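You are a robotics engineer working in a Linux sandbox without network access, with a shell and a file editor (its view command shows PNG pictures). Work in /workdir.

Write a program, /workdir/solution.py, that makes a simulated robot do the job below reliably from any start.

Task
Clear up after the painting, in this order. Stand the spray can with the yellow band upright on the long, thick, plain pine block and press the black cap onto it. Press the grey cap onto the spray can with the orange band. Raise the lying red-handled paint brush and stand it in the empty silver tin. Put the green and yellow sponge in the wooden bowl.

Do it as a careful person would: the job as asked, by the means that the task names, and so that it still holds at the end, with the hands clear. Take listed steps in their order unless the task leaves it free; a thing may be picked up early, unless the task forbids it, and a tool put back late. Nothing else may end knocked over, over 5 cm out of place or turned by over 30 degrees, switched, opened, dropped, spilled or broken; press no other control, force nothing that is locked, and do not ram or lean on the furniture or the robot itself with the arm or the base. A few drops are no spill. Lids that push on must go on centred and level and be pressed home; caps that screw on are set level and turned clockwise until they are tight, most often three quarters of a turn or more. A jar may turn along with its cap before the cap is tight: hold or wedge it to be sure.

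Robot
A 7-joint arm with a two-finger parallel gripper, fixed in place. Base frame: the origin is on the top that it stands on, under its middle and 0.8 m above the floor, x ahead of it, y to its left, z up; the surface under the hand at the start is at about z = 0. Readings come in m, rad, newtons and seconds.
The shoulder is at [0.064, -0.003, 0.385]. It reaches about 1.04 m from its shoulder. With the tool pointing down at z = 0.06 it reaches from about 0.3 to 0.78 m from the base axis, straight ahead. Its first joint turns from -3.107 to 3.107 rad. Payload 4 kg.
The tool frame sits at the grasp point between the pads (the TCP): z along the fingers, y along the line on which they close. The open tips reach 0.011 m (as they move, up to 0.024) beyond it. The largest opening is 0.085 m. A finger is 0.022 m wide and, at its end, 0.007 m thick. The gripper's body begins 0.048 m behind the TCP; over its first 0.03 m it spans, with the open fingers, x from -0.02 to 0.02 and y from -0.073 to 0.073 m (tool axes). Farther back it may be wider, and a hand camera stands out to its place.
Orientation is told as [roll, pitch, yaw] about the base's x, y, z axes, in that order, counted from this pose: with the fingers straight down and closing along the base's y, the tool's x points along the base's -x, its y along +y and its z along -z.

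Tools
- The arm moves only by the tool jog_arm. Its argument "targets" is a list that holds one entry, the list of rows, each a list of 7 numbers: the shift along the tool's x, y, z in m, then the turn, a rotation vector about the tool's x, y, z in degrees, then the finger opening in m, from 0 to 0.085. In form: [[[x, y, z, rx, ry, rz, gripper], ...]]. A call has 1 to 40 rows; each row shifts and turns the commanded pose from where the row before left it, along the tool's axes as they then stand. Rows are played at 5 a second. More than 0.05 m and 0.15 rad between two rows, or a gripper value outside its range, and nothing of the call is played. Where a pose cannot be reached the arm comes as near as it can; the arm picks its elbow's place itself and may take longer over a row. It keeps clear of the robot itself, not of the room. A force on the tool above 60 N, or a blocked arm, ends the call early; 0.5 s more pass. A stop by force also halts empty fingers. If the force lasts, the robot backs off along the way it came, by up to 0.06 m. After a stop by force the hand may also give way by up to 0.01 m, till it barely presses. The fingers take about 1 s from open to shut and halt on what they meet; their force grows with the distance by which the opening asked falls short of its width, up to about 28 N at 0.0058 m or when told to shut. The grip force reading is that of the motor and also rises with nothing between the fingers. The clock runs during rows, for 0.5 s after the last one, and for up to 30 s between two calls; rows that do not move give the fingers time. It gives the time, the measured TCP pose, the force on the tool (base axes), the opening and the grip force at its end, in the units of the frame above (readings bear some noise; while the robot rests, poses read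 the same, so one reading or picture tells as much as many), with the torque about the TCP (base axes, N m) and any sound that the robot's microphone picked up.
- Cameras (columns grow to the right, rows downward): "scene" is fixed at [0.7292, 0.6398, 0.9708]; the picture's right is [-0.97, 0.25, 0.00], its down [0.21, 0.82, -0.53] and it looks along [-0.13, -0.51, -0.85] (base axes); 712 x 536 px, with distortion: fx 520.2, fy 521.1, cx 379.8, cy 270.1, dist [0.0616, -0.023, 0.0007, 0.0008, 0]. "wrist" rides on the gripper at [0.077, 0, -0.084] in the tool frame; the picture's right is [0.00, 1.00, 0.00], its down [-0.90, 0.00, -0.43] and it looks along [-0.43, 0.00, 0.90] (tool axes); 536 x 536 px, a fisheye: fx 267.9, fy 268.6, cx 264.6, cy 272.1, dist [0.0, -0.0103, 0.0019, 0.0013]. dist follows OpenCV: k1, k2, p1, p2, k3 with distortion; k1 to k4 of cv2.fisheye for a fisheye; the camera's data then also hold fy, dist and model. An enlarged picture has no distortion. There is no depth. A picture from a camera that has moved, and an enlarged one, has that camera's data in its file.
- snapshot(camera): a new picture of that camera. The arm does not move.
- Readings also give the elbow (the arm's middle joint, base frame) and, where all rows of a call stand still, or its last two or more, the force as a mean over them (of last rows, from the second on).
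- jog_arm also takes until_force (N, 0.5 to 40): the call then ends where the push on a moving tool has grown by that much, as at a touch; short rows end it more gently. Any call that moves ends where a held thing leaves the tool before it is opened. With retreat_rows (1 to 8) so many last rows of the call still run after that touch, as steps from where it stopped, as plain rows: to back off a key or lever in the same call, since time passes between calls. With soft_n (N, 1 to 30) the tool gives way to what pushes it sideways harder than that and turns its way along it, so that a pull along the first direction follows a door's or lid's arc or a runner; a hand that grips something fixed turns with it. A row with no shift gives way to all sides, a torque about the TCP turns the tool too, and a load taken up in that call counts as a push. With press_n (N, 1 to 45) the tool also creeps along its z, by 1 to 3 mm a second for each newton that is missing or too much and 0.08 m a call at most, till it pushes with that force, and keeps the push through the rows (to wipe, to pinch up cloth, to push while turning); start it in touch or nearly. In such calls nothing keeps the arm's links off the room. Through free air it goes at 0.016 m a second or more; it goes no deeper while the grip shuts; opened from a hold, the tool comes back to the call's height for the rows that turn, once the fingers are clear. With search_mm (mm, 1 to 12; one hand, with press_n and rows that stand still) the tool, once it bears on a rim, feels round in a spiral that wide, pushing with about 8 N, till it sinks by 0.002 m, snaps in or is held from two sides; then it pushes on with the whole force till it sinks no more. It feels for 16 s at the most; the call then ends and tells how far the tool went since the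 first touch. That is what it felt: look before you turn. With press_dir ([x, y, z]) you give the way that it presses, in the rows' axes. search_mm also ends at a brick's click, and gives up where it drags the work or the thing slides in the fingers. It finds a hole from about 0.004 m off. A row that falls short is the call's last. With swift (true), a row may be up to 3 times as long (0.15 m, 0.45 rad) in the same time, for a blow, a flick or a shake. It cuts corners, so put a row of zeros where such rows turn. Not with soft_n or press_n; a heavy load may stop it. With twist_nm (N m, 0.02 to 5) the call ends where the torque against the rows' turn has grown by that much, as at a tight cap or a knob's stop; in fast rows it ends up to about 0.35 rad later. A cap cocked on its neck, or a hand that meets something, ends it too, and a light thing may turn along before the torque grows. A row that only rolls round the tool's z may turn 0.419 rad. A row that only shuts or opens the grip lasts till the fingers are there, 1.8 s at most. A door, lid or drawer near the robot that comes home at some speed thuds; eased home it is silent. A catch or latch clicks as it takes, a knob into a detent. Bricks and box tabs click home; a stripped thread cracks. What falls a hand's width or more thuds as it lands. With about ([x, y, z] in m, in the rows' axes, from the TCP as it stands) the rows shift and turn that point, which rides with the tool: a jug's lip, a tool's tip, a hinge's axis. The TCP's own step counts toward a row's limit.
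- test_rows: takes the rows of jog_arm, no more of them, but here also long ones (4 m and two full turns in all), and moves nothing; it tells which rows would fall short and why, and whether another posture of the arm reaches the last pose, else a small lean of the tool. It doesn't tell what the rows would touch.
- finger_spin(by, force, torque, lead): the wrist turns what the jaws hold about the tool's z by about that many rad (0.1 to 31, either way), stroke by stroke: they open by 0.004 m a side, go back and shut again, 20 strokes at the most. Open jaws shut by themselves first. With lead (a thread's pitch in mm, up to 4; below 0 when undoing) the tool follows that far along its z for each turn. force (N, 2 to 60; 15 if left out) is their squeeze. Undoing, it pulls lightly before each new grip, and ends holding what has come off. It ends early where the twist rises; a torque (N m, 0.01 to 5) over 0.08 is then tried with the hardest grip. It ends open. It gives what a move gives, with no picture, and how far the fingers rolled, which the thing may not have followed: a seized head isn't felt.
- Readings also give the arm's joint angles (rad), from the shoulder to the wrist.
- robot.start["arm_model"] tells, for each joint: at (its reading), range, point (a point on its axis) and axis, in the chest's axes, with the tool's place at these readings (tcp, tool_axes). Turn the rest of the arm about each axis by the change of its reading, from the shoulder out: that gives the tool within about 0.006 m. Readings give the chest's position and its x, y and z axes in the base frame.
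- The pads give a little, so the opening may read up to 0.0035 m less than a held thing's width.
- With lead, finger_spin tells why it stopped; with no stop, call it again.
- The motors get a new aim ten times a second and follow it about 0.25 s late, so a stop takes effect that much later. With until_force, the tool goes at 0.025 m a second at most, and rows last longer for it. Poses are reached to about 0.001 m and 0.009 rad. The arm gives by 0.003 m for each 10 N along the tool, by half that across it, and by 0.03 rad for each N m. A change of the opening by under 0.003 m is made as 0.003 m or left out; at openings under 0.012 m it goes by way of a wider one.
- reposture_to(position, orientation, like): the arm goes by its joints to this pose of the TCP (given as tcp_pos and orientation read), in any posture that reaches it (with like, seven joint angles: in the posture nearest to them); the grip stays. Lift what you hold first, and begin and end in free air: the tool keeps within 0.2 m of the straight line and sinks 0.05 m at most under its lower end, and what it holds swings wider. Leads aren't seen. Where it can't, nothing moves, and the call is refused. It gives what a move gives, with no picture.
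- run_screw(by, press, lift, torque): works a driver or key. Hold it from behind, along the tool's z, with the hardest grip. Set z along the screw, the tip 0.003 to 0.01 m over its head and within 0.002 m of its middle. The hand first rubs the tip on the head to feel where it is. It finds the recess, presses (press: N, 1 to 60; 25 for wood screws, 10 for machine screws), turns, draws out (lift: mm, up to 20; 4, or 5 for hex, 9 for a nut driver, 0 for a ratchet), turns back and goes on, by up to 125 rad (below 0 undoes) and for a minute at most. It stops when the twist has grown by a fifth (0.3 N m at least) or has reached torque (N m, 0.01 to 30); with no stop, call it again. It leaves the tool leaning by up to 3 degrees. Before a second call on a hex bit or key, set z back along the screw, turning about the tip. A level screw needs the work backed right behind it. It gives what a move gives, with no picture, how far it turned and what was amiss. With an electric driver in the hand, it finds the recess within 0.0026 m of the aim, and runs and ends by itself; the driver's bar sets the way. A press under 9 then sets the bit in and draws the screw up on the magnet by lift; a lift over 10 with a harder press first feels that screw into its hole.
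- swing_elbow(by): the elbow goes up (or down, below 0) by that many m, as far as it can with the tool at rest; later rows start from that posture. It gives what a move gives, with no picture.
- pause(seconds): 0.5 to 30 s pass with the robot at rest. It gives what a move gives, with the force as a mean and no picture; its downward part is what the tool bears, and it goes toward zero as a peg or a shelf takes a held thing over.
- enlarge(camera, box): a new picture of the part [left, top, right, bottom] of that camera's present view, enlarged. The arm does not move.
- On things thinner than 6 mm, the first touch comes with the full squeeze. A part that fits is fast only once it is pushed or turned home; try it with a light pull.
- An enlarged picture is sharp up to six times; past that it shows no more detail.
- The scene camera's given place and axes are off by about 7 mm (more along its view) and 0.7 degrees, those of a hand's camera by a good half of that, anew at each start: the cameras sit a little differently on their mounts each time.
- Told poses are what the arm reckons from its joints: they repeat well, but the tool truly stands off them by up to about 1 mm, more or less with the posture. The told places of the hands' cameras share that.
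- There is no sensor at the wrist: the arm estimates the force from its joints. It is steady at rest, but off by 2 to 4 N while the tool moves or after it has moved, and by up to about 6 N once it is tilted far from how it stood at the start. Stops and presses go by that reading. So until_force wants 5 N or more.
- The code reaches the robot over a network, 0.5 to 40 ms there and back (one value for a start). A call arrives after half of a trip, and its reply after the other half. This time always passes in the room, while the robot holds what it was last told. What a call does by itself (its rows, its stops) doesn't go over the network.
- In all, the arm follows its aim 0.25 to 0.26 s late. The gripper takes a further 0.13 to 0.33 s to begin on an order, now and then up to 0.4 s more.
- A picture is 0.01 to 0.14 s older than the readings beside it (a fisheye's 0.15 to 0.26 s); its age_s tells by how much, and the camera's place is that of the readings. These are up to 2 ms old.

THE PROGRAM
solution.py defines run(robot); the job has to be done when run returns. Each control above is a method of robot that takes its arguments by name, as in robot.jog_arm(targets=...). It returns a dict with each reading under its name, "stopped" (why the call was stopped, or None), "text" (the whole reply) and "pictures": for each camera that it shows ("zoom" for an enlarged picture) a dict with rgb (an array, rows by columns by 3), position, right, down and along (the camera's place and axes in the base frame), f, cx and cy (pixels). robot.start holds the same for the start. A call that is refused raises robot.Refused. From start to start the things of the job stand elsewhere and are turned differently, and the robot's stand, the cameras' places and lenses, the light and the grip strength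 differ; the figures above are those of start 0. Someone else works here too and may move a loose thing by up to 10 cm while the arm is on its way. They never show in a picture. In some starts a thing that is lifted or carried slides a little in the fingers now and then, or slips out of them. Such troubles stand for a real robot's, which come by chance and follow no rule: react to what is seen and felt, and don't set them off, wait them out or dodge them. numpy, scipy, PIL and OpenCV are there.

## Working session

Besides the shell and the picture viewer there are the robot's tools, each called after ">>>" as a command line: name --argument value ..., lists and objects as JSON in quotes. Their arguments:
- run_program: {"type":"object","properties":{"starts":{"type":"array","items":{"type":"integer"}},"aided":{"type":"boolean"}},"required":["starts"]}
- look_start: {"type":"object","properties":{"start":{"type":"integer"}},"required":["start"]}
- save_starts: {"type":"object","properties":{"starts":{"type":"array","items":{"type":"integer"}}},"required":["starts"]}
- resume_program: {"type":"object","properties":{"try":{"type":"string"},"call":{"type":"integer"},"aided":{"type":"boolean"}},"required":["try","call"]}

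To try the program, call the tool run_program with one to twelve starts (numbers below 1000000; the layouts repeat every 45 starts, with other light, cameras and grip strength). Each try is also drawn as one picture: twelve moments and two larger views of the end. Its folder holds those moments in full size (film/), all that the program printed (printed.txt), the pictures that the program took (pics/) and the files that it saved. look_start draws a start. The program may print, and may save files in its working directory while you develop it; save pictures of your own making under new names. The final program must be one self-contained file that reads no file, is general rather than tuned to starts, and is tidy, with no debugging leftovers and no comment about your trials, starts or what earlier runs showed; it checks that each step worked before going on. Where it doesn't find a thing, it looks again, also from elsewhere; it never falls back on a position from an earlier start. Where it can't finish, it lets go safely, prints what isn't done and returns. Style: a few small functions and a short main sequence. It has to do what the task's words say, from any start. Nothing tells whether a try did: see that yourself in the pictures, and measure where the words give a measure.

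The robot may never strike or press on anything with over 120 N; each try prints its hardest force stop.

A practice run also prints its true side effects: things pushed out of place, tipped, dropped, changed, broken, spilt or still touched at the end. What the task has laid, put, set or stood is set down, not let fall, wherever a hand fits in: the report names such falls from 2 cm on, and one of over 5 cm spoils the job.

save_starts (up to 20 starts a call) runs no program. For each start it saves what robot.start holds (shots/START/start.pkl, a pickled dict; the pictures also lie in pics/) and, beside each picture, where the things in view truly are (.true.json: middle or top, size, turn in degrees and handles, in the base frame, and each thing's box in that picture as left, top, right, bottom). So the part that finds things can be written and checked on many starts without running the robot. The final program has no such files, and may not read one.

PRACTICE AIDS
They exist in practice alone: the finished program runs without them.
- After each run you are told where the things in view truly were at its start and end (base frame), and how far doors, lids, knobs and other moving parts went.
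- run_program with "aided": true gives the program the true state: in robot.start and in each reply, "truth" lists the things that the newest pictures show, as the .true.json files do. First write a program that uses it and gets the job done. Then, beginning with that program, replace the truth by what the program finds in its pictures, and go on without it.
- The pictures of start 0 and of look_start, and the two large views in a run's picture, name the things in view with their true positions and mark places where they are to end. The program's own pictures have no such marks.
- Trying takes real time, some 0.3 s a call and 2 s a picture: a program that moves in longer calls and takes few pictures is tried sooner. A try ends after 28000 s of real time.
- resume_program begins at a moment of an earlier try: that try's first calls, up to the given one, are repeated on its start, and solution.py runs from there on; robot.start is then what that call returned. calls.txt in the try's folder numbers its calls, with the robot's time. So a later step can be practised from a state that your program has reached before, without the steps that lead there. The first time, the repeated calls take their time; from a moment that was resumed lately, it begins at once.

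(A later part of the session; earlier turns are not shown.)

```bash
cd /workdir; cat parts/35_find.py parts/40_hand.py parts/50_room.py
```

```text
# ---------------------------------------------------------------- finding things

# Brightness, redness and yellowness against the bench's (as logarithms), and how far each may be off.
PAINTS = {"white": ([0.6, -0.27, -0.43], [0.35, 0.08, 0.1]), "grey": ([0.1, -0.26, -0.44], [0.3, 0.08, 0.12]),
          "black": ([-0.85, -0.16, -0.36], [0.45, 0.13, 0.2]), "dark": ([-0.9, -0.19, -0.34], [0.38, 0.09, 0.15]),
          "yellow": ([-0.35, 0, 0.85], [0.35, 0.1, 0.35]), "orange": ([-0.15, 0.3, 0.33], [0.35, 0.14, 0.25]),
          "green": ([-0.45, -0.64, -0.16], [0.25, 0.2, 0.12]), "foam": ([-0.25, -0.03, 0.29], [0.3, 0.1, 0.18]),
          "red": ([-0.32, 0.58, -0.36], [0.35, 0.27, 0.18]), "pine": ([0.38, -0.12, -0.16], [0.2, 0.05, 0.07]),
          "wood": ([-0.22, 0.09, 0], [0.35, 0.12, 0.18]), "steel": ([0.45, -0.2, -0.35], [0.6, 0.12, 0.16])}
SURE, LIKELY, FOUND = 0.5, 0.42, 0.33  # likenesses that leave no doubt, little doubt, and that will just do
RANDOM = np.random.default_rng(0)


def paint_match(view, points, paints):
    """How well the view's colours at the points match the paints, and which of the points it shows."""
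    pixels = view.pixels(points)
    off = (read(view.tones, pixels) - view.camera.bench - paints[..., 0, :]) / paints[..., 1, :]
    return 1 / (1 + np.sum(off * off, -1) / 4) ** 2, read(view.mask, pixels, False)


def likeness(shape, poses, views, tolerance):
    """For each pose, how well the shape's edges and paints match the views: about 1 at best, 0 at worst."""
    sums = np.zeros((2, 2, len(poses)))
    painted = np.flatnonzero((shape.paints != "") & (shape.areas > 0))
    paints = np.array([PAINTS[name] for name in shape.paints[painted]])

    def add(kind, owners, weights, match, shown):
        weights = weights * shown / (np.bincount(owners, weights, len(poses))[owners] + 1e-12)
        sums[kind] += [np.bincount(owners, weights * match, len(poses)), np.bincount(owners, weights, len(poses))]

    def placed(points, owners, which):
        return (points @ poses[:, :3, :3].transpose(0, 2, 1) + poses[:, None, :3, 3])[owners, which]

    for view in views:
        eyes = np.einsum("bi,bij->bj", view.eye - poses[:, :3, 3], poses[:, :3, :3])
        facing = eyes @ shape.normals.T - np.sum(shape.normals * shape.faces, 1)
        a, b = (facing > 0)[:, shape.sides[0]], (facing > 0)[:, shape.sides[1]]
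        owners, which = np.nonzero(((a != b) | (shape.marked & a)) & (shape.lengths > 0))
        pixels = view.pixels(placed(shape.edges, owners, which))
        dx, dy = (view.pixels(placed(shape.edges + shape.tangents / 20, owners, which)) - pixels).T
        field = read(view.contours(tolerance * view.focal[0] / np.median(np.linalg.norm(eyes, axis=1))), pixels)
        length = np.hypot(dx, dy) + 1e-9
        add(0, owners, length, (field[:, 0] * (dx * dx - dy * dy) + field[:, 1] * 2 * dx * dy) / length ** 2, field[:, 2])
        owners, which = np.nonzero(facing[:, painted] > 0)
        add(1, owners, (facing * shape.areas)[owners, painted[which]],
            *paint_match(view, placed(shape.faces[painted], owners, which), paints[which]))
    edges, colours = sums[:, 0] / (sums[:, 1] + 0.15)
    return np.sqrt(np.maximum(edges + 0.05, 0) * (colours + 0.1))


def refine(shape, pose, views, spread, pivot=None, doubt=0):
    """The best pose near a given one, and its score. `spread` tells the play along and about the pivot's axes;
    the score is the likeness, less up to `doubt` for a pose that is far from the given one."""
    spread, count, first = np.array(spread, float), 40 * np.count_nonzero(spread), pose

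    def scores_of(poses, tolerance):
        change = np.linalg.norm((poses - first)[:, :3] * [0.07, 0.07, 0.07, 1], axis=(1, 2))
        return likeness(shape, poses, views, tolerance) - doubt * np.minimum(change / 0.025, 1)

    while True:
        axes = frame(carry(pose, shape.height / 2 * UP)) if pivot is None else pivot
        steps = RANDOM.normal(size=(count, 6)) * spread
        steps[0] = 0
        tolerance = max(spread[:3].max(), spread[3:].max() * shape.radius * 0.7)
        trials = axes @ frames(steps[:, :3], steps[:, 3:]) @ np.linalg.inv(axes) @ pose
        scores = scores_of(trials, min(0.7 * tolerance, 0.006))
        step = np.average(steps[np.argsort(-scores)[:8]], axis=0, weights=np.arange(8, 0, -1))
        pose = axes @ frame(step[:3], step[3:]) @ np.linalg.inv(axes) @ pose
        spread *= 0.7
        if tolerance < 0.0005:
            return pose, scores_of(pose[None], 0.0015)[0]


def likeliest(guesses):
    """The best of some (pose, score)."""
    return max(guesses, key=lambda guess: guess[1])


def is_round(shape, pose):
    """Whether the shape, so posed, looks the same from all sides."""
    return not shape.symmetry and abs(pose[2, 2]) > 0.9


def slide(shape, pose, views):
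    """The best pose near a given one, on the same level."""
    return refine(shape, pose, views, [0.005, 0.005, 0, 0, 0, 0 if is_round(shape, pose) else 0.07])


def search(shape, rest, views, spots, count=4):
    """The likeliest few poses of a shape that rests so on one of the spots, with their likeness, best first."""
    if len(spots) == 0:
        return []
    yaws = [0.0]
    if not is_round(shape, rest):
        painted = np.flatnonzero((shape.paints != "") & (shape.areas > 0) & (shape.normals @ rest[2, :3] > 0.9))
        tops = carry(rest, shape.faces[painted])
        top = np.argmin(np.linalg.norm(tops[:, :2], axis=1))
        paint = np.array(PAINTS[shape.paints[painted[top]]])
        match, shown = np.stack([paint_match(view, spots + tops[top, 2] * UP, paint) for view in views], 1)
        spots = spots[np.argsort(-(match * shown).sum(0) / (shown.sum(0) + 0.5))[:300]]
        rest = shifted(rest, -tops[top] * [1, 1, 0])
        yaws = np.arange(0, 2 * np.pi / max(shape.symmetry, 1), np.pi / 16)
    poses = frames(np.repeat(spots, len(yaws), 0), np.outer(np.tile(yaws, len(spots)), UP)) @ rest
    scores = np.concatenate([likeness(shape, part, views, 0.006) for part in np.array_split(poses, len(poses) // 400 + 1)])
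    found = []
    for _ in range(count):
        best = poses[np.argmax(scores)]
        scores[np.linalg.norm(poses[:, :3, 3] - best[:3, 3], axis=1) < 0.025] = -1
        found.append(slide(shape, best, views))
    return sorted(found, key=lambda item: -item[1])


def find_all(views, spots):
    """The poses of the things that can be found, shared out so that no two take the same place."""
    found = [(name, *item) for name, shape in SHAPES.items() for item in search(shape, np.eye(4), views, spots)]
    scores, poses = np.zeros((len(SHAPES), len(found))), {}
    for name, pose, score in found:
        cell = list(SHAPES).index(name), next(k for k, other in enumerate(found) if gap(pose, other[1])[0] < 0.03)
        if score > scores[cell]:
            scores[cell], poses[cell] = score, pose
    cells = zip(*linear_sum_assignment(scores, maximize=True))
    return {name: poses[cell] for name, cell in zip(SHAPES, cells) if scores[cell] > FOUND}


# ---------------------------------------------------------------- driving the robot

FINGERS_DOWN = np.diag([-1.0, 1.0, -1.0])


class Hand:
    """The robot's controls in terms of poses. It keeps the last readings, the poses by which it came down (`trail`),
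    and what it holds (`load`), with that thing's pose in the tool frame (`held`) and the grip on it."""

    def __init__(self, robot):
        self.robot, self.reading, self.arm = robot, robot.start, Arm(robot.start)
        self.cameras = {name: Camera(np.eye(4), np.zeros(3)) for name in ("wrist", "scene")}
        self.asked, self.trail = OPEN, []
        self.load = self.held = self.grip = None

    @property
    def joints(self):
        return np.array(self.reading["joint angles"])

    @property
    def pose(self):
        turn = Rotation.from_euler("xyz", self.reading["orientation"]).as_matrix() @ FINGERS_DOWN
        return frame(self.reading["tcp_pos"], turn_of(turn))

    @property
    def opening(self):
        return self.reading["opening"]

    def pinches(self):
        return self.reading["grasp_force"] > 2 and self.opening > 0.008

    def holds(self):
        """Whether the load is still properly in the grip, and not just caught by a narrow end."""
        return self.pinches() and (self.load == "brush" or self.opening > self.grip.width - 0.012)

    def look(self, cameras=("wrist", "scene")):
        self.reading = self.robot.pause(seconds=0.5)
        balls = self.arm.balls(self.joints, hand_balls(self.opening))
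        return [View(self.robot.snapshot(camera=name)["pictures"][name], self.cameras[name], balls) for name in cameras]

    def fingers(self, opening):
        self.asked = opening
        self.reading = self.robot.jog_arm(targets=[[[0.0] * 6 + [opening]] * 4])

    def jog(self, goal, pace=0.03, **options):
        """Go straight to a pose at `pace` m a row; returns why the call was stopped, if it was."""
        begin = self.pose
        distance, angle = gap(begin, goal)
        count = min(int(max(distance / pace, angle / 0.09)) + 1, 40)
        poses = [between(begin, goal, share) for share in np.linspace(0, 1, count + 1)]
        steps = [np.linalg.inv(a) @ b for a, b in zip(poses, poses[1:])]
        rows = [[*step[:3, 3].tolist(), *np.degrees(turn_of(step)).tolist(), self.asked] for step in steps]
        self.reading = self.robot.jog_arm(targets=[rows], **options)
        return self.reading["stopped"]

    def check(self):
        """Raise a Trouble if the last move was stopped or the load is gone."""
        if self.reading["stopped"]:
            raise Trouble(self.reading["stopped"])
        if self.load and not self.holds():
            raise Trouble("it slipped out of the fingers")

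    def swing(self, joints):
        """Go to a posture along a straight line in joint space, piece by piece; short pieces keep a load slow."""
        change = np.abs(joints - self.joints)
        pieces = int(max(change.max() / 0.7, change @ SWEEP / 0.3 if self.load else 0)) + 1
        for posture in np.linspace(self.joints, joints, pieces + 1)[1:]:
            before, pose = self.pose, self.arm.forward(posture)[0]
            angles = Rotation.from_matrix(pose[:3, :3] @ FINGERS_DOWN).as_euler("xyz")
            try:
                self.reading = self.robot.reposture_to(position=pose[:3, 3].tolist(), orientation=angles.tolist(),
                                                       like=posture.tolist())
            except self.robot.Refused:
                self.jog(pose)
            if self.reading["stopped"] and (not self.load or self.holds()):
                self.trail = [before]
                raise Trouble(self.reading["stopped"], weight=4)
            self.check()

    def back_out(self):
        """Go back up the way that the hand came down."""
        while self.trail:
            self.jog(self.trail[-1], pace=0.008)
            self.check()
            self.trail.pop()
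# ---------------------------------------------------------------- obstacles

LOW = 0.035  # the height over the bench at which things are carried, where nothing is in the way
LIFT, WANDER = [0, -0.12, 0, 0, 0, 0, 0], [0.12, 0.15, 0.05, 0.22, 0.2, 0.25, 0.2]  # a random step of the joints


def stand_points(arm):
    """The robot's own plate, column and pole."""
    def pillar(x, y, radius, top):
        turn, z = np.meshgrid(np.arange(0, 2 * np.pi, 0.3), np.arange(0.1, top, 0.015))
        return np.dstack([x + radius * np.cos(turn), y + radius * np.sin(turn), z]).reshape(-1, 3)

    plate = np.mgrid[-0.1:0.13:0.01, -0.15:0.23:0.01, 0.07:0.11:0.03].reshape(3, -1).T
    return np.vstack([plate, pillar(*arm.shoulder[:2], 0.05, 0.42), pillar(-0.06, 0.175, 0.045, 1.2)])


def solids(points):
    """Obstacle points from stereo points. What is low stands on the bench, what juts out over that is some
    centimetres thick and gets a wider berth, and what hangs high goes on up and back."""
    low = points[np.abs(points[:, 2]) < 0.07]
    cells, labels, counts = np.unique(np.round(low[:, :2] / 0.008) @ [1, 1j], return_inverse=True, return_counts=True)
    tops = np.c_[cells.real * 0.008, cells.imag * 0.008, ndimage.median(low[:, 2], labels, np.arange(len(cells)))]
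    found = np.vstack([tops[(counts >= 3) & (tops[:, 2] > 0.015)], thinned(points[points[:, 2] > 0.06], 0.008)])
    found = found[cKDTree(found).query(found, k=5)[0][:, -1] < 0.016]
    standing, hanging = found[found[:, 2] < 0.19], thinned(found[found[:, 2] > 0.46], 0.03)
    below = [standing * [1, 1, share] for share in (0.4, 0.6, 0.8)]
    jutting = np.vstack([found[found[:, 2] > 0.2 + depth] - depth * UP for depth in (0, 0.022, 0.048)])
    around = [thinned(jutting, 0.01) + shift for shift in grid_of(0.015, 0.01)]
    beyond = [hanging + far * way for far in np.arange(0.03, 0.3, 0.03) for way in (UP, unit(hanging * [1, 1, 0]))]
    return np.vstack([found, thinned(np.vstack(below + around), 0.012), thinned(np.vstack(beyond), 0.03)])


@dataclass
class Way:
    """A way down to a pose of the tool: its stops, as shifts from that pose, and the postures at the first two
    and at the end."""
    cost: float
    pose: np.ndarray
    stops: list
    top: np.ndarray
    second: np.ndarray
    end: np.ndarray


def strain(joints):
    """How awkward a posture is: a twisted wrist, or joints near their limits."""
    near_limits = [0.6 - joints[3], joints[3] - 2.25, abs(joints[5]) - 1.7, abs(joints[4]) - 2.5, abs(joints[6]) - 2.5]
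    return 0.12 * abs(joints[4]) + 0.06 * abs(joints[6]) + 2 * np.maximum(near_limits, 0).sum()


def move_tester(ends, gauge, margin):
    """A function that tells whether a move between two postures keeps a margin; less will do near these ends."""
    at_ends = gauge(ends) - 0.004

    def is_free(a, b):
        path = np.linspace(a, b, int(np.abs(b - a) @ SWEEP / 0.025) + 2)
        needed = np.minimum((at_ends + 0.08 * np.abs(path[:, None] - ends) @ SWEEP).min(1), margin)
        return all(np.all(gauge(path[::every]) > needed[::every]) for every in (7, 1))

    return is_free


def cheapest_path(nodes, costs, is_free):
    """The nodes that follow the first on the cheapest chain of free moves to the second; None if there is none."""
    for _ in range(40):
        onward, path = dijkstra(costs, indices=1, return_predecessors=True)[1], [0]
        while onward[path[-1]] >= 0:
            path.append(onward[path[-1]])
        closed = [(a, b) for a, b in zip(path, path[1:]) if not is_free(nodes[a], nodes[b])]
        if not closed:
            return list(nodes[path[1:]]) or None
        for a, b in closed:
            costs[a, b] = costs[b, a] = np.inf
    return None


class Room:
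    """Where the things of the job and the obstacles are, and ways for the arm between them."""

    def __init__(self, arm, scene):
        self.arm, self.things, self.unsure, self.snapped, self.blocked = arm, {}, set(SHAPES), set(), []
        self.middle = scene["position"] - scene["along"] * scene["position"][2] / scene["along"][2]
        self.clutter, self.bench = cKDTree(stand_points(arm)), None

    def skin(self, name):
        return carry(self.things[name], SHAPES[name].skin)

    def map(self, points):
        """Take stereo points for the obstacles, less those that belong to the known things."""
        for name in self.things:
            skin = self.skin(name)
            apart = cKDTree(skin[:, :2]).query(points[:, :2], distance_upper_bound=0.03)[0]
            points = points[(apart > 0.018) | (points[:, 2] > skin[:, 2].max() + 0.03)]
        self.clutter = cKDTree(np.vstack([stand_points(self.arm), solids(points)]))
        self.bench = cKDTree(thinned(points[np.abs(points[:, 2]) < 0.008], 0.01, 2))

    def is_mapped(self, places):
        """Whether places lie over or close by the part of the bench that the survey has shown."""
        return self.bench.query(places * [1, 1, 0])[0] < 0.1

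    def gauge(self, opening, name=None, held=None, host=None):
        """A function that tells how clear postures are. The named thing is no obstacle; `held` is its pose in the
        hand, if it is there, and where `landing` is set it may touch its `host`."""
        hand = hand_balls(opening)
        load = np.zeros((0, 3)) if held is None else carry(held, thinned(SHAPES[name].skin, 0.014))
        balls = np.vstack([hand, np.c_[load, np.full(len(load), 0.002)]])
        trees = [(cKDTree(self.skin(other)), other == host) for other in self.things if other != name]

        def clearances(postures, landing=False):
            body = np.array([self.arm.balls(joints, balls) for joints in postures])
            places, links, robot = body[..., :3], body.shape[1] - len(balls), body.shape[1] - len(load)
            apart = self.clutter.query(places, distance_upper_bound=0.16)[0]
            for tree, is_host in trees:
                part = np.s_[:, :robot if is_host and landing else None]
                apart[part] = np.minimum(apart[part], tree.query(places[part], distance_upper_bound=0.16)[0])
            upper_arm = np.linalg.norm(places[:, links:, None] - places[:, None, :5], axis=-1).min(2) - 0.055
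            apart[:, links:] = np.minimum(apart[:, links:], upper_arm)
            bench = places[..., 2] + 0.02 * (body[..., 3] < 0.013)
            return np.minimum((np.minimum(apart, bench) - body[..., 3]).min(1), 0.09)

        return clearances

    def way_to(self, poses, rises, gauge, limit=np.inf, near=None):
        """The best way to one of these (price, tool pose) that ends with one of these straight drops, or None;
        postures like `near` are preferred."""
        poses = [(price + sum(np.dot(gap(pose, other), (10, 1)) < 0.4 for other in self.blocked), pose)
                 for price, pose in poses]
        ends = [(price + strain(joints) + (0 if near is None else 0.2 * np.abs(joints - near)[4:].sum()), joints, pose)
                for price, pose in poses for joints in self.arm.postures(pose)]
        best = None
        for price, joints, pose in sorted(ends, key=lambda end: end[0]):
            at_end = gauge([joints], True)[0] if price < limit else 0
            for rise, lean in itertools.product(rises, (0, 1, 4)):
                detour = 0.05 * lean + 3 * (rises[0] - rise)
                if at_end < 0.002 or price + detour + np.exp(-at_end / 0.012) > limit - 0.1:
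                    continue
                away = unit(UP - lean * unit(pose[:3, 2] * [1, 1, 0] - 1e-3 * UP)) * (0.08 + 0.015 * lean)
                way = self.way_along(pose, joints, rise, away, gauge)
                if way and way.cost + price + detour < limit:
                    best, limit = way, way.cost + price + detour
                    best.cost = limit
        return best

    def way_along(self, pose, joints, rise, away, gauge):
        """The way to a pose from `away` off the spot that is `rise` above it; None if it isn't clear."""
        descent = self.arm.follow(joints, shifted(pose, rise * UP))
        low = descent and gauge([joints] + descent, True).min()
        approach = low and low > 0.002 and self.arm.follow(descent[-1], shifted(pose, rise * UP + away))
        clear = gauge(approach) if approach else np.zeros(1)
        if clear.min() < 0.002 or clear[-1] < 0.012:
            return None
        stops = [rise * UP + share * away for share in (1, 0.5)]
        stops += [height * UP for height in np.linspace(rise, 0, int(rise / 0.065) + 2)]
        cost = np.exp(-min(low, clear.min()) / 0.012) + np.exp(-clear / 0.02).mean()
        return Way(cost, pose, stops, approach[-1], approach[(len(approach) - 1) // 2], joints)

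    def route(self, begin, end, gauge):
        """Postures by way of which the arm gets clear from one posture to another; None if it finds none."""
        for margin, tries in ((0.04, 150), (0.025, 300), (0.012, 900)):
            corners = self.connect(begin, end, move_tester([begin, end], gauge, margin), tries)
            if corners:
                return corners[1:]
        return None

    def connect(self, begin, end, is_free, tries):
        """Grow chains of free moves from both postures until two meet, and drop the corners that aren't needed."""
        if is_free(begin, end):
            return [begin, end]
        trees = [[begin]], [[end]]
        for side in np.arange(tries) % 2:
            chain = trees[side][int(len(trees[side]) * RANDOM.uniform() ** 2)]
            other = trees[1 - side][RANDOM.integers(len(trees[1 - side]))]
            via = chain[-1] + RANDOM.uniform(0, 0.4) * (other[-1] - chain[-1]) + RANDOM.normal(LIFT, WANDER)
            if self.arm.within(via) and is_free(chain[-1], via):
                trees[side].append(chain + [via])
                if is_free(via, other[-1]):
                    corners = (chain + [via] + other[::-1])[::-1 if side else 1]
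                    for k in range(len(corners) - 2, 0, -1):
                        if is_free(corners[k - 1], corners[k + 1]):
                            del corners[k]
                    return corners
        return None

    def corridor(self, line, load):
        """Postures at several heights and to both sides of a line of poses, for a hand with these points in it."""
        side = unit(np.cross(UP, line[-1][:3, 3] - line[0][:3, 3]))
        for pose in line:
            grounded = shifted(pose, -carry(pose, load)[:, 2].min() * UP)
            for across, height in itertools.product(np.arange(-0.2, 0.21, 0.05), np.arange(LOW, 0.33, 0.04)):
                yield from self.arm.postures(shifted(grounded, across * side + height * UP))

    def low_route(self, begin, end, gauge, load):
        """Like `route`, but in short steps that keep a load low and over bare bench, where a fall does least harm."""
        first, last = self.arm.forward(begin)[0], self.arm.forward(end)[0]
        count = int(max(gap(first, last)[0] / 0.05, np.abs(end - begin).max() / 0.3)) + 2
        for line in ([between(first, last, share) for share in np.linspace(0, 1, count)],
                     [self.arm.forward(joints)[0] for joints in np.linspace(begin, end, count)]):
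            nodes = np.array([begin, end, *self.corridor(line, load)])
            path = cheapest_path(nodes, self.carrying_costs(nodes, gauge, load), move_tester(nodes[:2], gauge, 0.015))
            if path:
                return path
        return self.route(begin, end, gauge)

    def carrying_costs(self, nodes, gauge, load):
        """What it costs to carry a load from each posture to each other one; the first two need not be clear."""
        clear, tools = gauge(nodes), np.array([self.arm.forward(joints)[0] for joints in nodes])
        loads = np.array([carry(tool, load) for tool in tools])
        not_bare = (self.bench.query(loads[:, ::40] * [1, 1, 0])[0] > 0.015).mean(1)
        toll = 1 + 20 * loads[..., 2].min(1).clip(0) * (1 + not_bare) + 4 * np.exp(-clear / 0.025)
        toll[2:][clear[2:] < 0.018] = np.inf
        steps = distance_matrix(tools[:, :3, 3], tools[:, :3, 3]) + 0.04 * distance_matrix(nodes, nodes, p=1)
        return np.where(steps < 0.17, (steps + 0.01) * (toll + toll[:, None]), np.inf)
```

```bash
cd /workdir; cat parts/60_plan.py parts/70_look.py
```

```text
# ---------------------------------------------------------------- grips, seats and plans

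# The straight drops with which the hand may come down to take each kind of thing, and to put it on its host.
RISES = {"can": ([0.1], [0.02]), "cap": ([0.06], [0.045]), "brush": ([0.04], [0.12]),
         "sponge": ([0.05], [0.055, 0.035, 0.02])}
FAIR_PRICE = 4  # a plan that costs more is tried only when simpler ones have failed
# The opening with which the finger tips draw a flat thing over the bench, and where along it they may bear on it.
RAKES = {"sponge": (0.04, [0]), "brush": (0.0, [0.035, -0.01, 0.075, -0.075])}


@dataclass
class Grip:
    """A way to hold a thing: its price, the tool's pose in the thing's frame, the thing's width there, and the
    openings that take it, hold it and let it go."""
    price: float
    pose: np.ndarray
    width: float
    taking: float = OPEN
    holding: float = 0.0
    leaving: float = OPEN


def kind(name):
    return name.split()[-1]


def spins(count):
    return [frame(turn=angle * UP) for angle in np.arange(count) * 2 * np.pi / count]


def low_grip(x, tilt, opening, spare):
    """Tool pose over x whose finger tips, at this opening, are `spare` above the ground."""
    reach = tip_reach(opening)
    height = reach * np.cos(tilt) + 0.011 * abs(np.sin(tilt)) + spare
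    return aim((x - (reach - 0.012) * np.sin(tilt), 0, height), 0, tilt)


def rests(name):
    """The ways in which a thing may lie on the bench: as it should, and as it may have fallen."""
    height = SHAPES[name].height
    flipped = frame(height * UP, (np.pi, 0, 0))
    on_side = frame((-height / 2, 0, 0.033), (0, np.pi / 2, 0))
    on_edge = frame((0, height / 2, 0.031), (np.pi / 2, 0, 0))
    return [np.eye(4)] + {"can": [on_side], "cap": [on_side, flipped], "sponge": [flipped, on_edge]}.get(kind(name), [])


def grips_for(name):
    if kind(name) == "can":
        return [Grip(0.5 * abs(tilt - 1.2) + price, aim((-0.005, 0, 0.105), 0, tilt) @ roll, 0.066)
                for price, roll in zip((0, 0.8), spins(2)) for tilt in (1.2, 1.05, 1.4, 1.75, 2.05)]
    if kind(name) == "cap":
        return [Grip(min(4 * abs(tilt), 1.1) + 0.1 * abs(tilt), aim(0.026 * UP, 0, tilt) @ frame((0, 0, -0.005)), 0.066)
                for tilt in (0, 0.1, 0.25, 0.45, 0.8, -0.7, 1.1, -1.1, 2.3, -2.3, 2.05, 2.55, -2.55)]
    if name == "brush":
        return [Grip(0.6 * abs(tilt - 0.1) + 2.5 * abs(lean) + place_price + gap_price,
                     frame((0, 0, 0.008 + 0.012 * abs(lean)), (lean, 0, 0)) @ low_grip(x, tilt, width, -0.006) @ roll,
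                     width, width + spare, 0, 0.07)
                for lean in (0, 0.3, -0.3) for place_price, x, width in ((0, -0.035, 0.024), (1, -0.08, 0.03))
                for gap_price, spare in ((0, 0.031), (0.5, 0.014))
                for tilt in (0, 0.2, 0.4, -0.2, 0.6, -0.45, 0.8, -0.7) for roll in spins(2)]
    return [Grip(0.3 * tilt, np.linalg.inv(rest) @ low_grip(-0.018 * tilt, tilt, squeezed, 0.005) @ roll,
                 squeezed + 0.001, squeezed + 0.035, squeezed, squeezed + 0.023)
            for rest, squeezed in zip(rests(name), (0.045, 0.045, 0.022))
            for tilt in (0.5, 0.25, 0, 0.75, 1.0) for roll in spins(2)]


def seats_for(name):
    """The poses, each with a price, that a thing may end in, in the frame of what takes it."""
    if kind(name) == "can":
        seats = [(20 * abs(x), (x, 0, 0.038), np.eye(4)) for x in (0, 0.03, -0.03)]
    elif kind(name) == "cap":
        seats = [(0, (0, 0, 0.147), np.eye(4))]
    elif name == "brush":
        seats = [(0, (0, 0, 0.113), frame((-0.0085, 0, 0), (0, np.pi / 2, 0)))]
    else:
        seats = [(abs(tilt) + price, (0, 0, 0.018 + 0.03 * abs(tilt)), frame(turn=(0, tilt, 0)) @ rest)
                 for price, rest in zip((0, 0, 1), rests(name)) for tilt in (0, -0.25, 0.25, -0.5)]
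    return [(price, frame(place) @ spin @ lean) for price, place, lean in seats for spin in spins(24)]


def free_places(room, name):
    """Poses, each with a price, on bare stretches of the bench that are in easy reach and well off its edge."""
    arm, shape = room.arm, SHAPES[name]
    others = np.vstack([room.clutter.data] + [room.skin(other) for other in room.things if other != name])
    others = cKDTree(others[others[:, 2] < 0.3, :2])
    spots = [spot for spot in grid_of(0.8, 0.04) if 0.42 < arm.radius(spot) < 0.66]
    twins, goals = spins(shape.symmetry or 2), []
    for rank, rest in enumerate(rests(name)):
        footprint, places = thinned(carry(rest, shape.skin) * [1, 1, 0], 0.03), []
        turns = np.arange(12) * np.pi / 6 if not shape.symmetry else np.array([0, 0.6, -0.6])
        for spot, turn in itertools.product(spots, turns):
            pose = frame(spot, (arm.heading(spot) + turn) * UP)
            outline = carry(pose, footprint)
            margin = others.query(outline[:, :2])[0].min()
            if margin > 0.02 and room.bench.query(spot + 1.3 * (outline - spot))[0].max() < 0.03:
                off_bench = np.mean(room.bench.query(spot + grid_of(0.15, 0.05))[0] > 0.04)
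                awkward = 2.5 * rank + 0.03 * abs(wrap(turn)) + 0.5 * abs(rest[0, 2] * np.cos(turn))
                places.append((awkward + 1.5 * np.exp(-margin / 0.07) + 2 * off_bench, pose @ rest))
        goals += sorted(places, key=lambda place: place[0])[:48]
    return [(price, pose @ twin) for price, pose in goals for twin in twins]


def goals_for(room, name, host):
    """Where a thing may go: onto its host or, with none, onto the bench."""
    return [(price, room.things[host] @ seat) for price, seat in seats_for(name)] if host else free_places(room, name)


def way_to_put(room, name, held, grip, host, goals, joints, limit=np.inf):
    """The best way to one of the goals for a thing that is held so, with the arm now in this posture."""
    poses = [(price, goal @ np.linalg.inv(held)) for price, goal in goals]
    rises = RISES[kind(name)][1] if host else [0.02]
    return room.way_to(poses, rises, room.gauge(grip.leaving, name, held, host), limit, joints)


def grip_chooser(room, name, host):
    """A function that finds, for a pose of a thing, the grip and the way to take it that serve best to put it."""
    grips, goals = grips_for(name), goals_for(room, name, host)

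    def put_after(grip, joints, limit):
        return way_to_put(room, name, np.linalg.inv(grip.pose), grip, host, goals, joints, limit)

    @functools.cache
    def easiest_put(index):
        return put_after(grips[index], None, np.inf)

    def choose(pose, limit=np.inf):
        best = None
        for index, grip in enumerate(grips):
            poses = [(grip.price, pose @ spin @ grip.pose) for spin in spins(SHAPES[name].symmetry or 24)]
            way = room.way_to(poses, RISES[kind(name)][0], room.gauge(grip.taking, name), limit - 0.3)
            if way and easiest_put(index) and way.cost + easiest_put(index).cost < limit:
                if onward := put_after(grip, way.end, limit - way.cost):
                    best, limit = (grip, way), way.cost + onward.cost
        return best

    return choose


def way_to_lay(room, name, held, grip, joints):
    """The best way to lay a held thing on the bench, if possible so that it can go on to its host from there."""
    goals, choose, ways = free_places(room, name), grip_chooser(room, name, HOSTS[name]), []
    while len(ways) < 8 and (way := way_to_put(room, name, held, grip, None, goals, joints)):
        if choose(way.pose @ held, FAIR_PRICE):
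            return way
        ways.append(way)
        goals = [goal for goal in goals if gap(goal[1], way.pose @ held)[0] > 0.06
                 or goal[1][:3, 2] @ (way.pose @ held)[:3, 2] < 0.7]
    return ways[0] if ways else None


def plan_draw(room, name, choose, limit):
    """The way onto a flat thing and the shift that draws it to where it can be taken; None if there is none."""
    arm, pose, (opening, places) = room.arm, room.things[name], RAKES[name]
    middle = carry(pose, SHAPES[name].height / 2 * UP)
    presses = [(0.3 * tilt + 0.2 * rank, frame(middle * [1, 1, 2] + x * pose[:3, 0], (arm.heading(middle) + turn) * UP)
                @ low_grip(0, tilt, opening, -0.006))
               for rank, x in enumerate(places) for tilt in (0.3, 0.5, 0.7, 0.9, 1.1, 1.25)
               for turn in (0, 0.3, -0.3, 0.6, -0.6)]
    shifts = [shift for shift in sorted(grid_of(0.33, 0.04), key=np.linalg.norm)
              if arm.radius(middle + shift) < arm.radius(middle) - 0.3 * np.linalg.norm(shift)]
    helps = functools.cache(lambda index: choose(shifted(pose, shifts[index]), limit))
    gauge = room.gauge(opening, name)
    while way := room.way_to(presses, [0.03], gauge):
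        drawing = room.gauge(opening, name, np.linalg.inv(way.pose) @ pose)
        needed = min(0.005, drawing([way.end])[0] - 0.002)
        for index, shift in enumerate(shifts):
            path = arm.follow(way.end, shifted(way.pose, shift))
            lift = path and drawing(path).min() > needed and arm.follow(path[-1], shifted(way.pose, shift + 0.1 * UP))
            if lift and gauge(lift).min() > 0.01 and helps(index):
                return way, shift * (1 + 0.01 / np.linalg.norm(shift))
        presses = [press for press in presses if np.dot(gap(press[1], way.pose), (10, 1)) > 0.35]
    return None


# ---------------------------------------------------------------- looking round

# Look-outs for the hand camera: heading from the scene's middle, radius, height, and the tool's own heading and tilt.
STATIONS = [(0.05, 0.4, 0.5, -1.3, 1.5), (0.1, 0.54, 0.49, 0, 1.2), (-0.15, 0.42, 0.4, -0.6, 0.35),
            (-0.55, 0.4, 0.42, -0.5, 0.45), (-0.4, 0.68, 0.3, 0, 0.9), (0, 0.7, 0.3, 0, 0.9), (0.4, 0.7, 0.3, 0, 0.8),
            (0.8, 0.66, 0.3, 0, 0.7), (0.3, 0.38, 0.4, 0.4, 0.25), (0.8, 0.38, 0.4, 0, 0.25)]
TUCKED = np.array([0.3, 0, 0, 2.15, -0.6, -0.2, 1.2])  # joints that keep the hand close in while the wrist turns over
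STEREO = [frame((-0.04, side, -0.019)) for side in (0.045, -0.045)]
# How far each kind of thing may settle on its host, along and about the base's axes.
PLAY = {"can": [0.01, 0.01, 0, 0, 0, 0], "cap": [0.004, 0.004, 0.005, 0.08, 0.08, 0],
        "brush": [0.008, 0.008, 0.003, 0.12, 0.12, 0.3], "sponge": [0.008, 0.008, 0.005, 0.15, 0.15, 0.2]}
BRUSH_LEAN = frame((-0.024, 0, 0.003), (0, 0.43, 0))  # how the brush tips over against the tin's rim


def travel(hand, room, joints):
    route = room.route(hand.joints, joints, room.gauge(hand.opening))
    if not route:
        raise Trouble("no clear way for the arm")
    for posture in route:
        hand.swing(posture)


def visit(hand, room, pose, beside=()):
    """Take the empty hand to a pose if it is well clear there and at the steps `beside` it; tells whether it did."""
    postures = [room.arm.postures(pose @ step)[:1] for step in (np.eye(4), *beside)]
    gauge = room.gauge(hand.opening)
    is_clear = all(postures) and gauge(np.vstack(postures)).min() > 0.035
    route = is_clear and room.route(hand.joints, postures[0][0], gauge)
    for posture in route or ():
        hand.swing(posture)
    return bool(route)


def tour(hand, room):
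    """Go round the look-outs, and yield the tool's pose at each."""
    for turn, radius, height, yaw, tilt in STATIONS:
        heading = room.arm.heading(room.middle) + turn
        pose = aim(room.arm.polar(heading, radius, height), heading + yaw, tilt)
        try:
            if visit(hand, room, pose, STEREO):
                yield pose
        except Trouble as trouble:
            print(f"looking round: {trouble}")
            recover(hand, room)


def vantages(hand, room, middle):
    """Yield where the hand is, if that is near a spot, and then at up to three places that give a view of it."""
    if np.linalg.norm(hand.pose[:3, 3] - middle) < 0.3:
        yield
    poses = [aim(middle, room.arm.heading(middle) + turn, tilt) @ frame((0, 0, -distance))
             for turn in np.arange(-2, 2.1, 0.5) for tilt in (0.3, 0.6, 0.9, 1.15) for distance in (0.2, 0.3)]
    seen = [hand.pose]
    for pose in sorted(poses, key=lambda pose: np.dot(gap(pose, hand.pose), (3, 1))):
        is_new = len(seen) < 4 and all(gap(pose, other)[0] > 0.12 for other in seen)
        if is_new and room.is_mapped(pose[:3, 3]) and visit(hand, room, pose):
            seen.append(pose)
            yield


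def open_spots(room, name, middle, radius):
    """Spots of the mapped bench round a middle that no other known thing covers."""
    spots = middle * [1, 1, 0] + grid_of(radius, 0.01)
    others = [room.skin(other) for other in room.things if other != name and other not in room.unsure]
    others = np.vstack([stand_points(room.arm)] + [skin for skin in others if skin[:, 2].min() < 0.01])
    return spots[room.is_mapped(spots) & (cKDTree(others[:, :2]).query(spots[:, :2])[0] > 0.02)]


def clutter_points(room, view, cloud):
    """The stereo points of a view that are near enough to trust and don't belong to a known thing."""
    points = carry(view.pose, cloud)
    points = points[np.linalg.norm(cloud, axis=1) < np.where(points[:, 2] > 0.07, 0.9, 0.68)]
    for skin in map(room.skin, room.things):
        near = cKDTree(skin).query(points, distance_upper_bound=0.07)[0] < 0.07
        points = points[~near | (view.sample(view.past(skin).mask, points, False) > 0)]
    return points


def survey(hand, room):
    """Tour the look-outs, calibrate the cameras, map the obstacles and find the things."""
    views, clouds = [], []

    def remap():
        room.map(np.vstack([clutter_points(room, view, cloud) for view, cloud in zip(views, clouds)]))

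    try:
        travel(hand, room, TUCKED + room.arm.heading(room.middle) * np.eye(7)[0])
    except Trouble as trouble:
        print(f"tucking in: {trouble}")
        recover(hand, room)
    for pose in tour(hand, room):
        triple = hand.look(["wrist"])
        for step in STEREO:
            hand.jog(pose @ step)
            triple += hand.look(["wrist"])
        views.append(triple[0])
        clouds.append(surface(*triple))
        remap()
    views += hand.look(["scene"])
    calibrate(views, room.middle)
    room.things = find_all(views, open_spots(room, None, room.middle, 0.75))
    room.unsure -= set(room.things)
    remap()


def guesses_on_bench(room, name, views, middle, radius):
    """Poses, with their scores, in which a thing may stand or lie round a middle; the best first."""
    spots = open_spots(room, name, middle, radius)
    guesses = [guess for rest in rests(name) for guess in search(SHAPES[name], rest, views, spots, 2)]
    return sorted(guesses, key=lambda guess: -guess[1])


def guesses_propped(room, name, views, middle):
    """Poses, with scores that doubt them, in which a thing may have fallen partly or wholly onto another."""
    shape, guesses = SHAPES[name], []
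    for other in sorted(set(room.things) - room.unsure - {name, "block"}):
        views = [view.past(room.skin(other)) for view in views]
    for rest, (tilt, rise) in itertools.product(rests(name), ((0.3, 0), (-0.3, 0), (0, 0.038))):
        if rise or not is_round(shape, rest):
            rest = frame(turn=(0, tilt, 0)) @ rest
            rest = shifted(rest, (rise - carry(rest, shape.skin)[:, 2].min()) * UP)
            guesses += search(shape, rest, views, middle * [1, 1, 0] + grid_of(0.2, 0.01), 1)
    for pose, _ in sorted(guesses, key=lambda guess: -guess[1])[:3]:
        pose, score = refine(shape, pose, views, [0.008, 0.008, 0.008, 0.1, 0.1, 0.1])
        if carry(pose, shape.skin)[:, 2].min() > -0.004:
            yield pose, score - 0.06


def best_on_host(room, name, host, views):
    shape, seats = SHAPES[name], [seat for _, seat in seats_for(name)]
    if name == "brush":
        shape, seats = HANDLE, seats + [spin @ BRUSH_LEAN @ seats[0] for spin in spins(48)]
    seats = room.things[host] @ np.array(seats)
    seats = seats[np.argsort(-likeness(shape, seats, views, 0.006))[:4]]
    return likeliest(refine(shape, seat, views, PLAY[kind(name)], doubt=0.02) for seat in seats)


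def best_nearby(room, name, last, views):
    """The likeliest pose of a thing near its last one, with its score: on its host, as it was left, or fallen."""
    shape, host = SHAPES[name], HOSTS.get(name)
    pose, score = last, 0
    if host in room.things and np.linalg.norm((last - room.things[host])[:2, 3]) < 0.15:
        pose, score = best_on_host(room, name, host, views)
    if score > SURE:
        return pose, score
    stayed, there = slide(shape, last, views)
    guesses = [(pose, score), (stayed, there + 0.03), *guesses_on_bench(room, name, views, last[:3, 3], 0.2)]
    if likeliest(guesses)[1] < SURE:
        guesses += guesses_propped(room, name, views, last[:3, 3])
    return likeliest(guesses)


def look_closely(hand, room, name, last):
    """Look for a thing near a pose, from several sides if need be; returns its likeliest pose and the score."""
    views, pose, score = [], last, 0
    for _ in vantages(hand, room, carry(last, SHAPES[name].height / 2 * UP)):
        views += hand.look()
        pose, score = best_nearby(room, name, last, views)
        if score > FOUND:
            room.things[name] = pose
        is_expected = len(views) > 2 or gap(pose, last)[0] < 0.03
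        if (score > SURE and is_expected) or (score > LIKELY and is_home(room, name, pose)):
            break
    return pose, score


def find_again(hand, room, name):
    """Look for a thing where it was last, and then all over the bench."""
    pose, score = look_closely(hand, room, name, room.things[name]) if name in room.things else (None, 0)
    if score < LIKELY and not (score > FOUND and is_home(room, name, pose)):
        views = [hand.look(["wrist"])[0] for _ in tour(hand, room)] + hand.look(["scene"])
        for guess, rough_score in guesses_on_bench(room, name, views, room.middle, 0.75)[:3]:
            if score < SURE and rough_score > 0.25:
                pose, score = likeliest([(pose, score), look_closely(hand, room, name, guess)])
    if score < FOUND:
        raise Trouble(f"the {name} is nowhere to be seen", weight=4)
    room.things[name] = pose
    if name == "black cap" and abs(pose[2, 2]) > 0.99 and pose[2, 3] < 0.1:
        feel_cap(hand, room, name)
    room.unsure.discard(name)


def follow_roll(hand):
    """Note that the brush has rolled onto its flat faces between the pads, which the narrow opening gives away."""
    if hand.load == "brush" and hand.opening < 0.018:
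        middle = SHAPES["brush"].height / 2 * UP
        roll = np.arctan2(-hand.held[1, 1], hand.held[1, 2])
        hand.held = hand.held @ frame(middle, (wrap(2 * roll) / 2, 0, 0)) @ frame(-middle)
        hand.held[1, 3] -= carry(hand.held, middle)[1]


def follow_load(hand, views):
    """Note how the thing in the hand has slid or swung between the pads; only a long one shows a swing well."""
    shape, tool = PINCHED_SPONGE if hand.load == "sponge" else SHAPES[hand.load], hand.pose
    is_long = kind(hand.load) in ("can", "brush")

    def rated(pose):
        change = np.dot(gap(pose @ np.linalg.inv(hand.held), tool), (33, 2 if is_long else 4))
        return pose, likeness(shape, pose[None], views, 0.0015)[0] - 0.12 * min(change, 1)

    def refined(start, play=0.004):
        return rated(refine(shape, start, views, [play, 0, play, 0, 12 * play, 0], tool, 0.03 if is_long else 0.1)[0])

    swings = [frame(turn=(0, swing, 0)) @ hand.held for swing in (np.arange(-0.45, 0.5, 0.15) if is_long else [0])]
    pose, score = likeliest([refined(tool @ hand.held, 0.016)] + [refined(tool @ swing) for swing in swings])
    if score < FOUND and shape is not PINCHED_SPONGE:
        slid = np.array([tool @ frame((x, 0, z)) @ swing for x, z, _ in grid_of(0.06, 0.01) for swing in swings])
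        slid = slid[np.argsort(-likeness(shape, slid, views, 0.006))[:4]]
        pose, score = likeliest([(pose, score), *map(refined, slid)])
    if score > max(FOUND if shape is PINCHED_SPONGE else 0.22, rated(tool @ hand.held)[1] + 0.015):
        hand.held = np.linalg.inv(tool) @ pose


def follow_thing(room, name, views):
    """Bring a resting thing's pose up to date; raises a Trouble if its place is in view but empty."""
    shape, last = SHAPES[name], room.things[name]
    shown = [view.sample(view.mask, room.skin(name), False).mean() for view in views]
    pose, score = slide(shape, last, views)
    if score < SURE and max(shown) > 0.4:
        rest = shifted(last, -last[:3, 3] * [1, 1, 0])
        for other, likeness_there in search(shape, rest, views, open_spots(room, name, last[:3, 3], 0.14), 2)[:1]:
            if likeness_there > max(FOUND, score + 0.08):
                pose, score = other, likeness_there
    if score > FOUND and (shown[0] > 0.3 or gap(pose, last)[0] > 0.006):
        room.things[name] = pose
    if score < 0.22 and max(shown) > 0.7:
        room.unsure.add(name)
        raise Trouble(f"the {name} isn't where it was")


def watch(hand, room, name):
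    """Look at what the hand holds and at the thing that it is heading for."""
    views = hand.look()
    hand.check()
    if hand.load:
        follow_roll(hand)
        follow_load(hand, views)
        views = [view.past(carry(hand.pose @ hand.held, SHAPES[hand.load].skin)) for view in views]
    if name:
        follow_thing(room, name, views)
```

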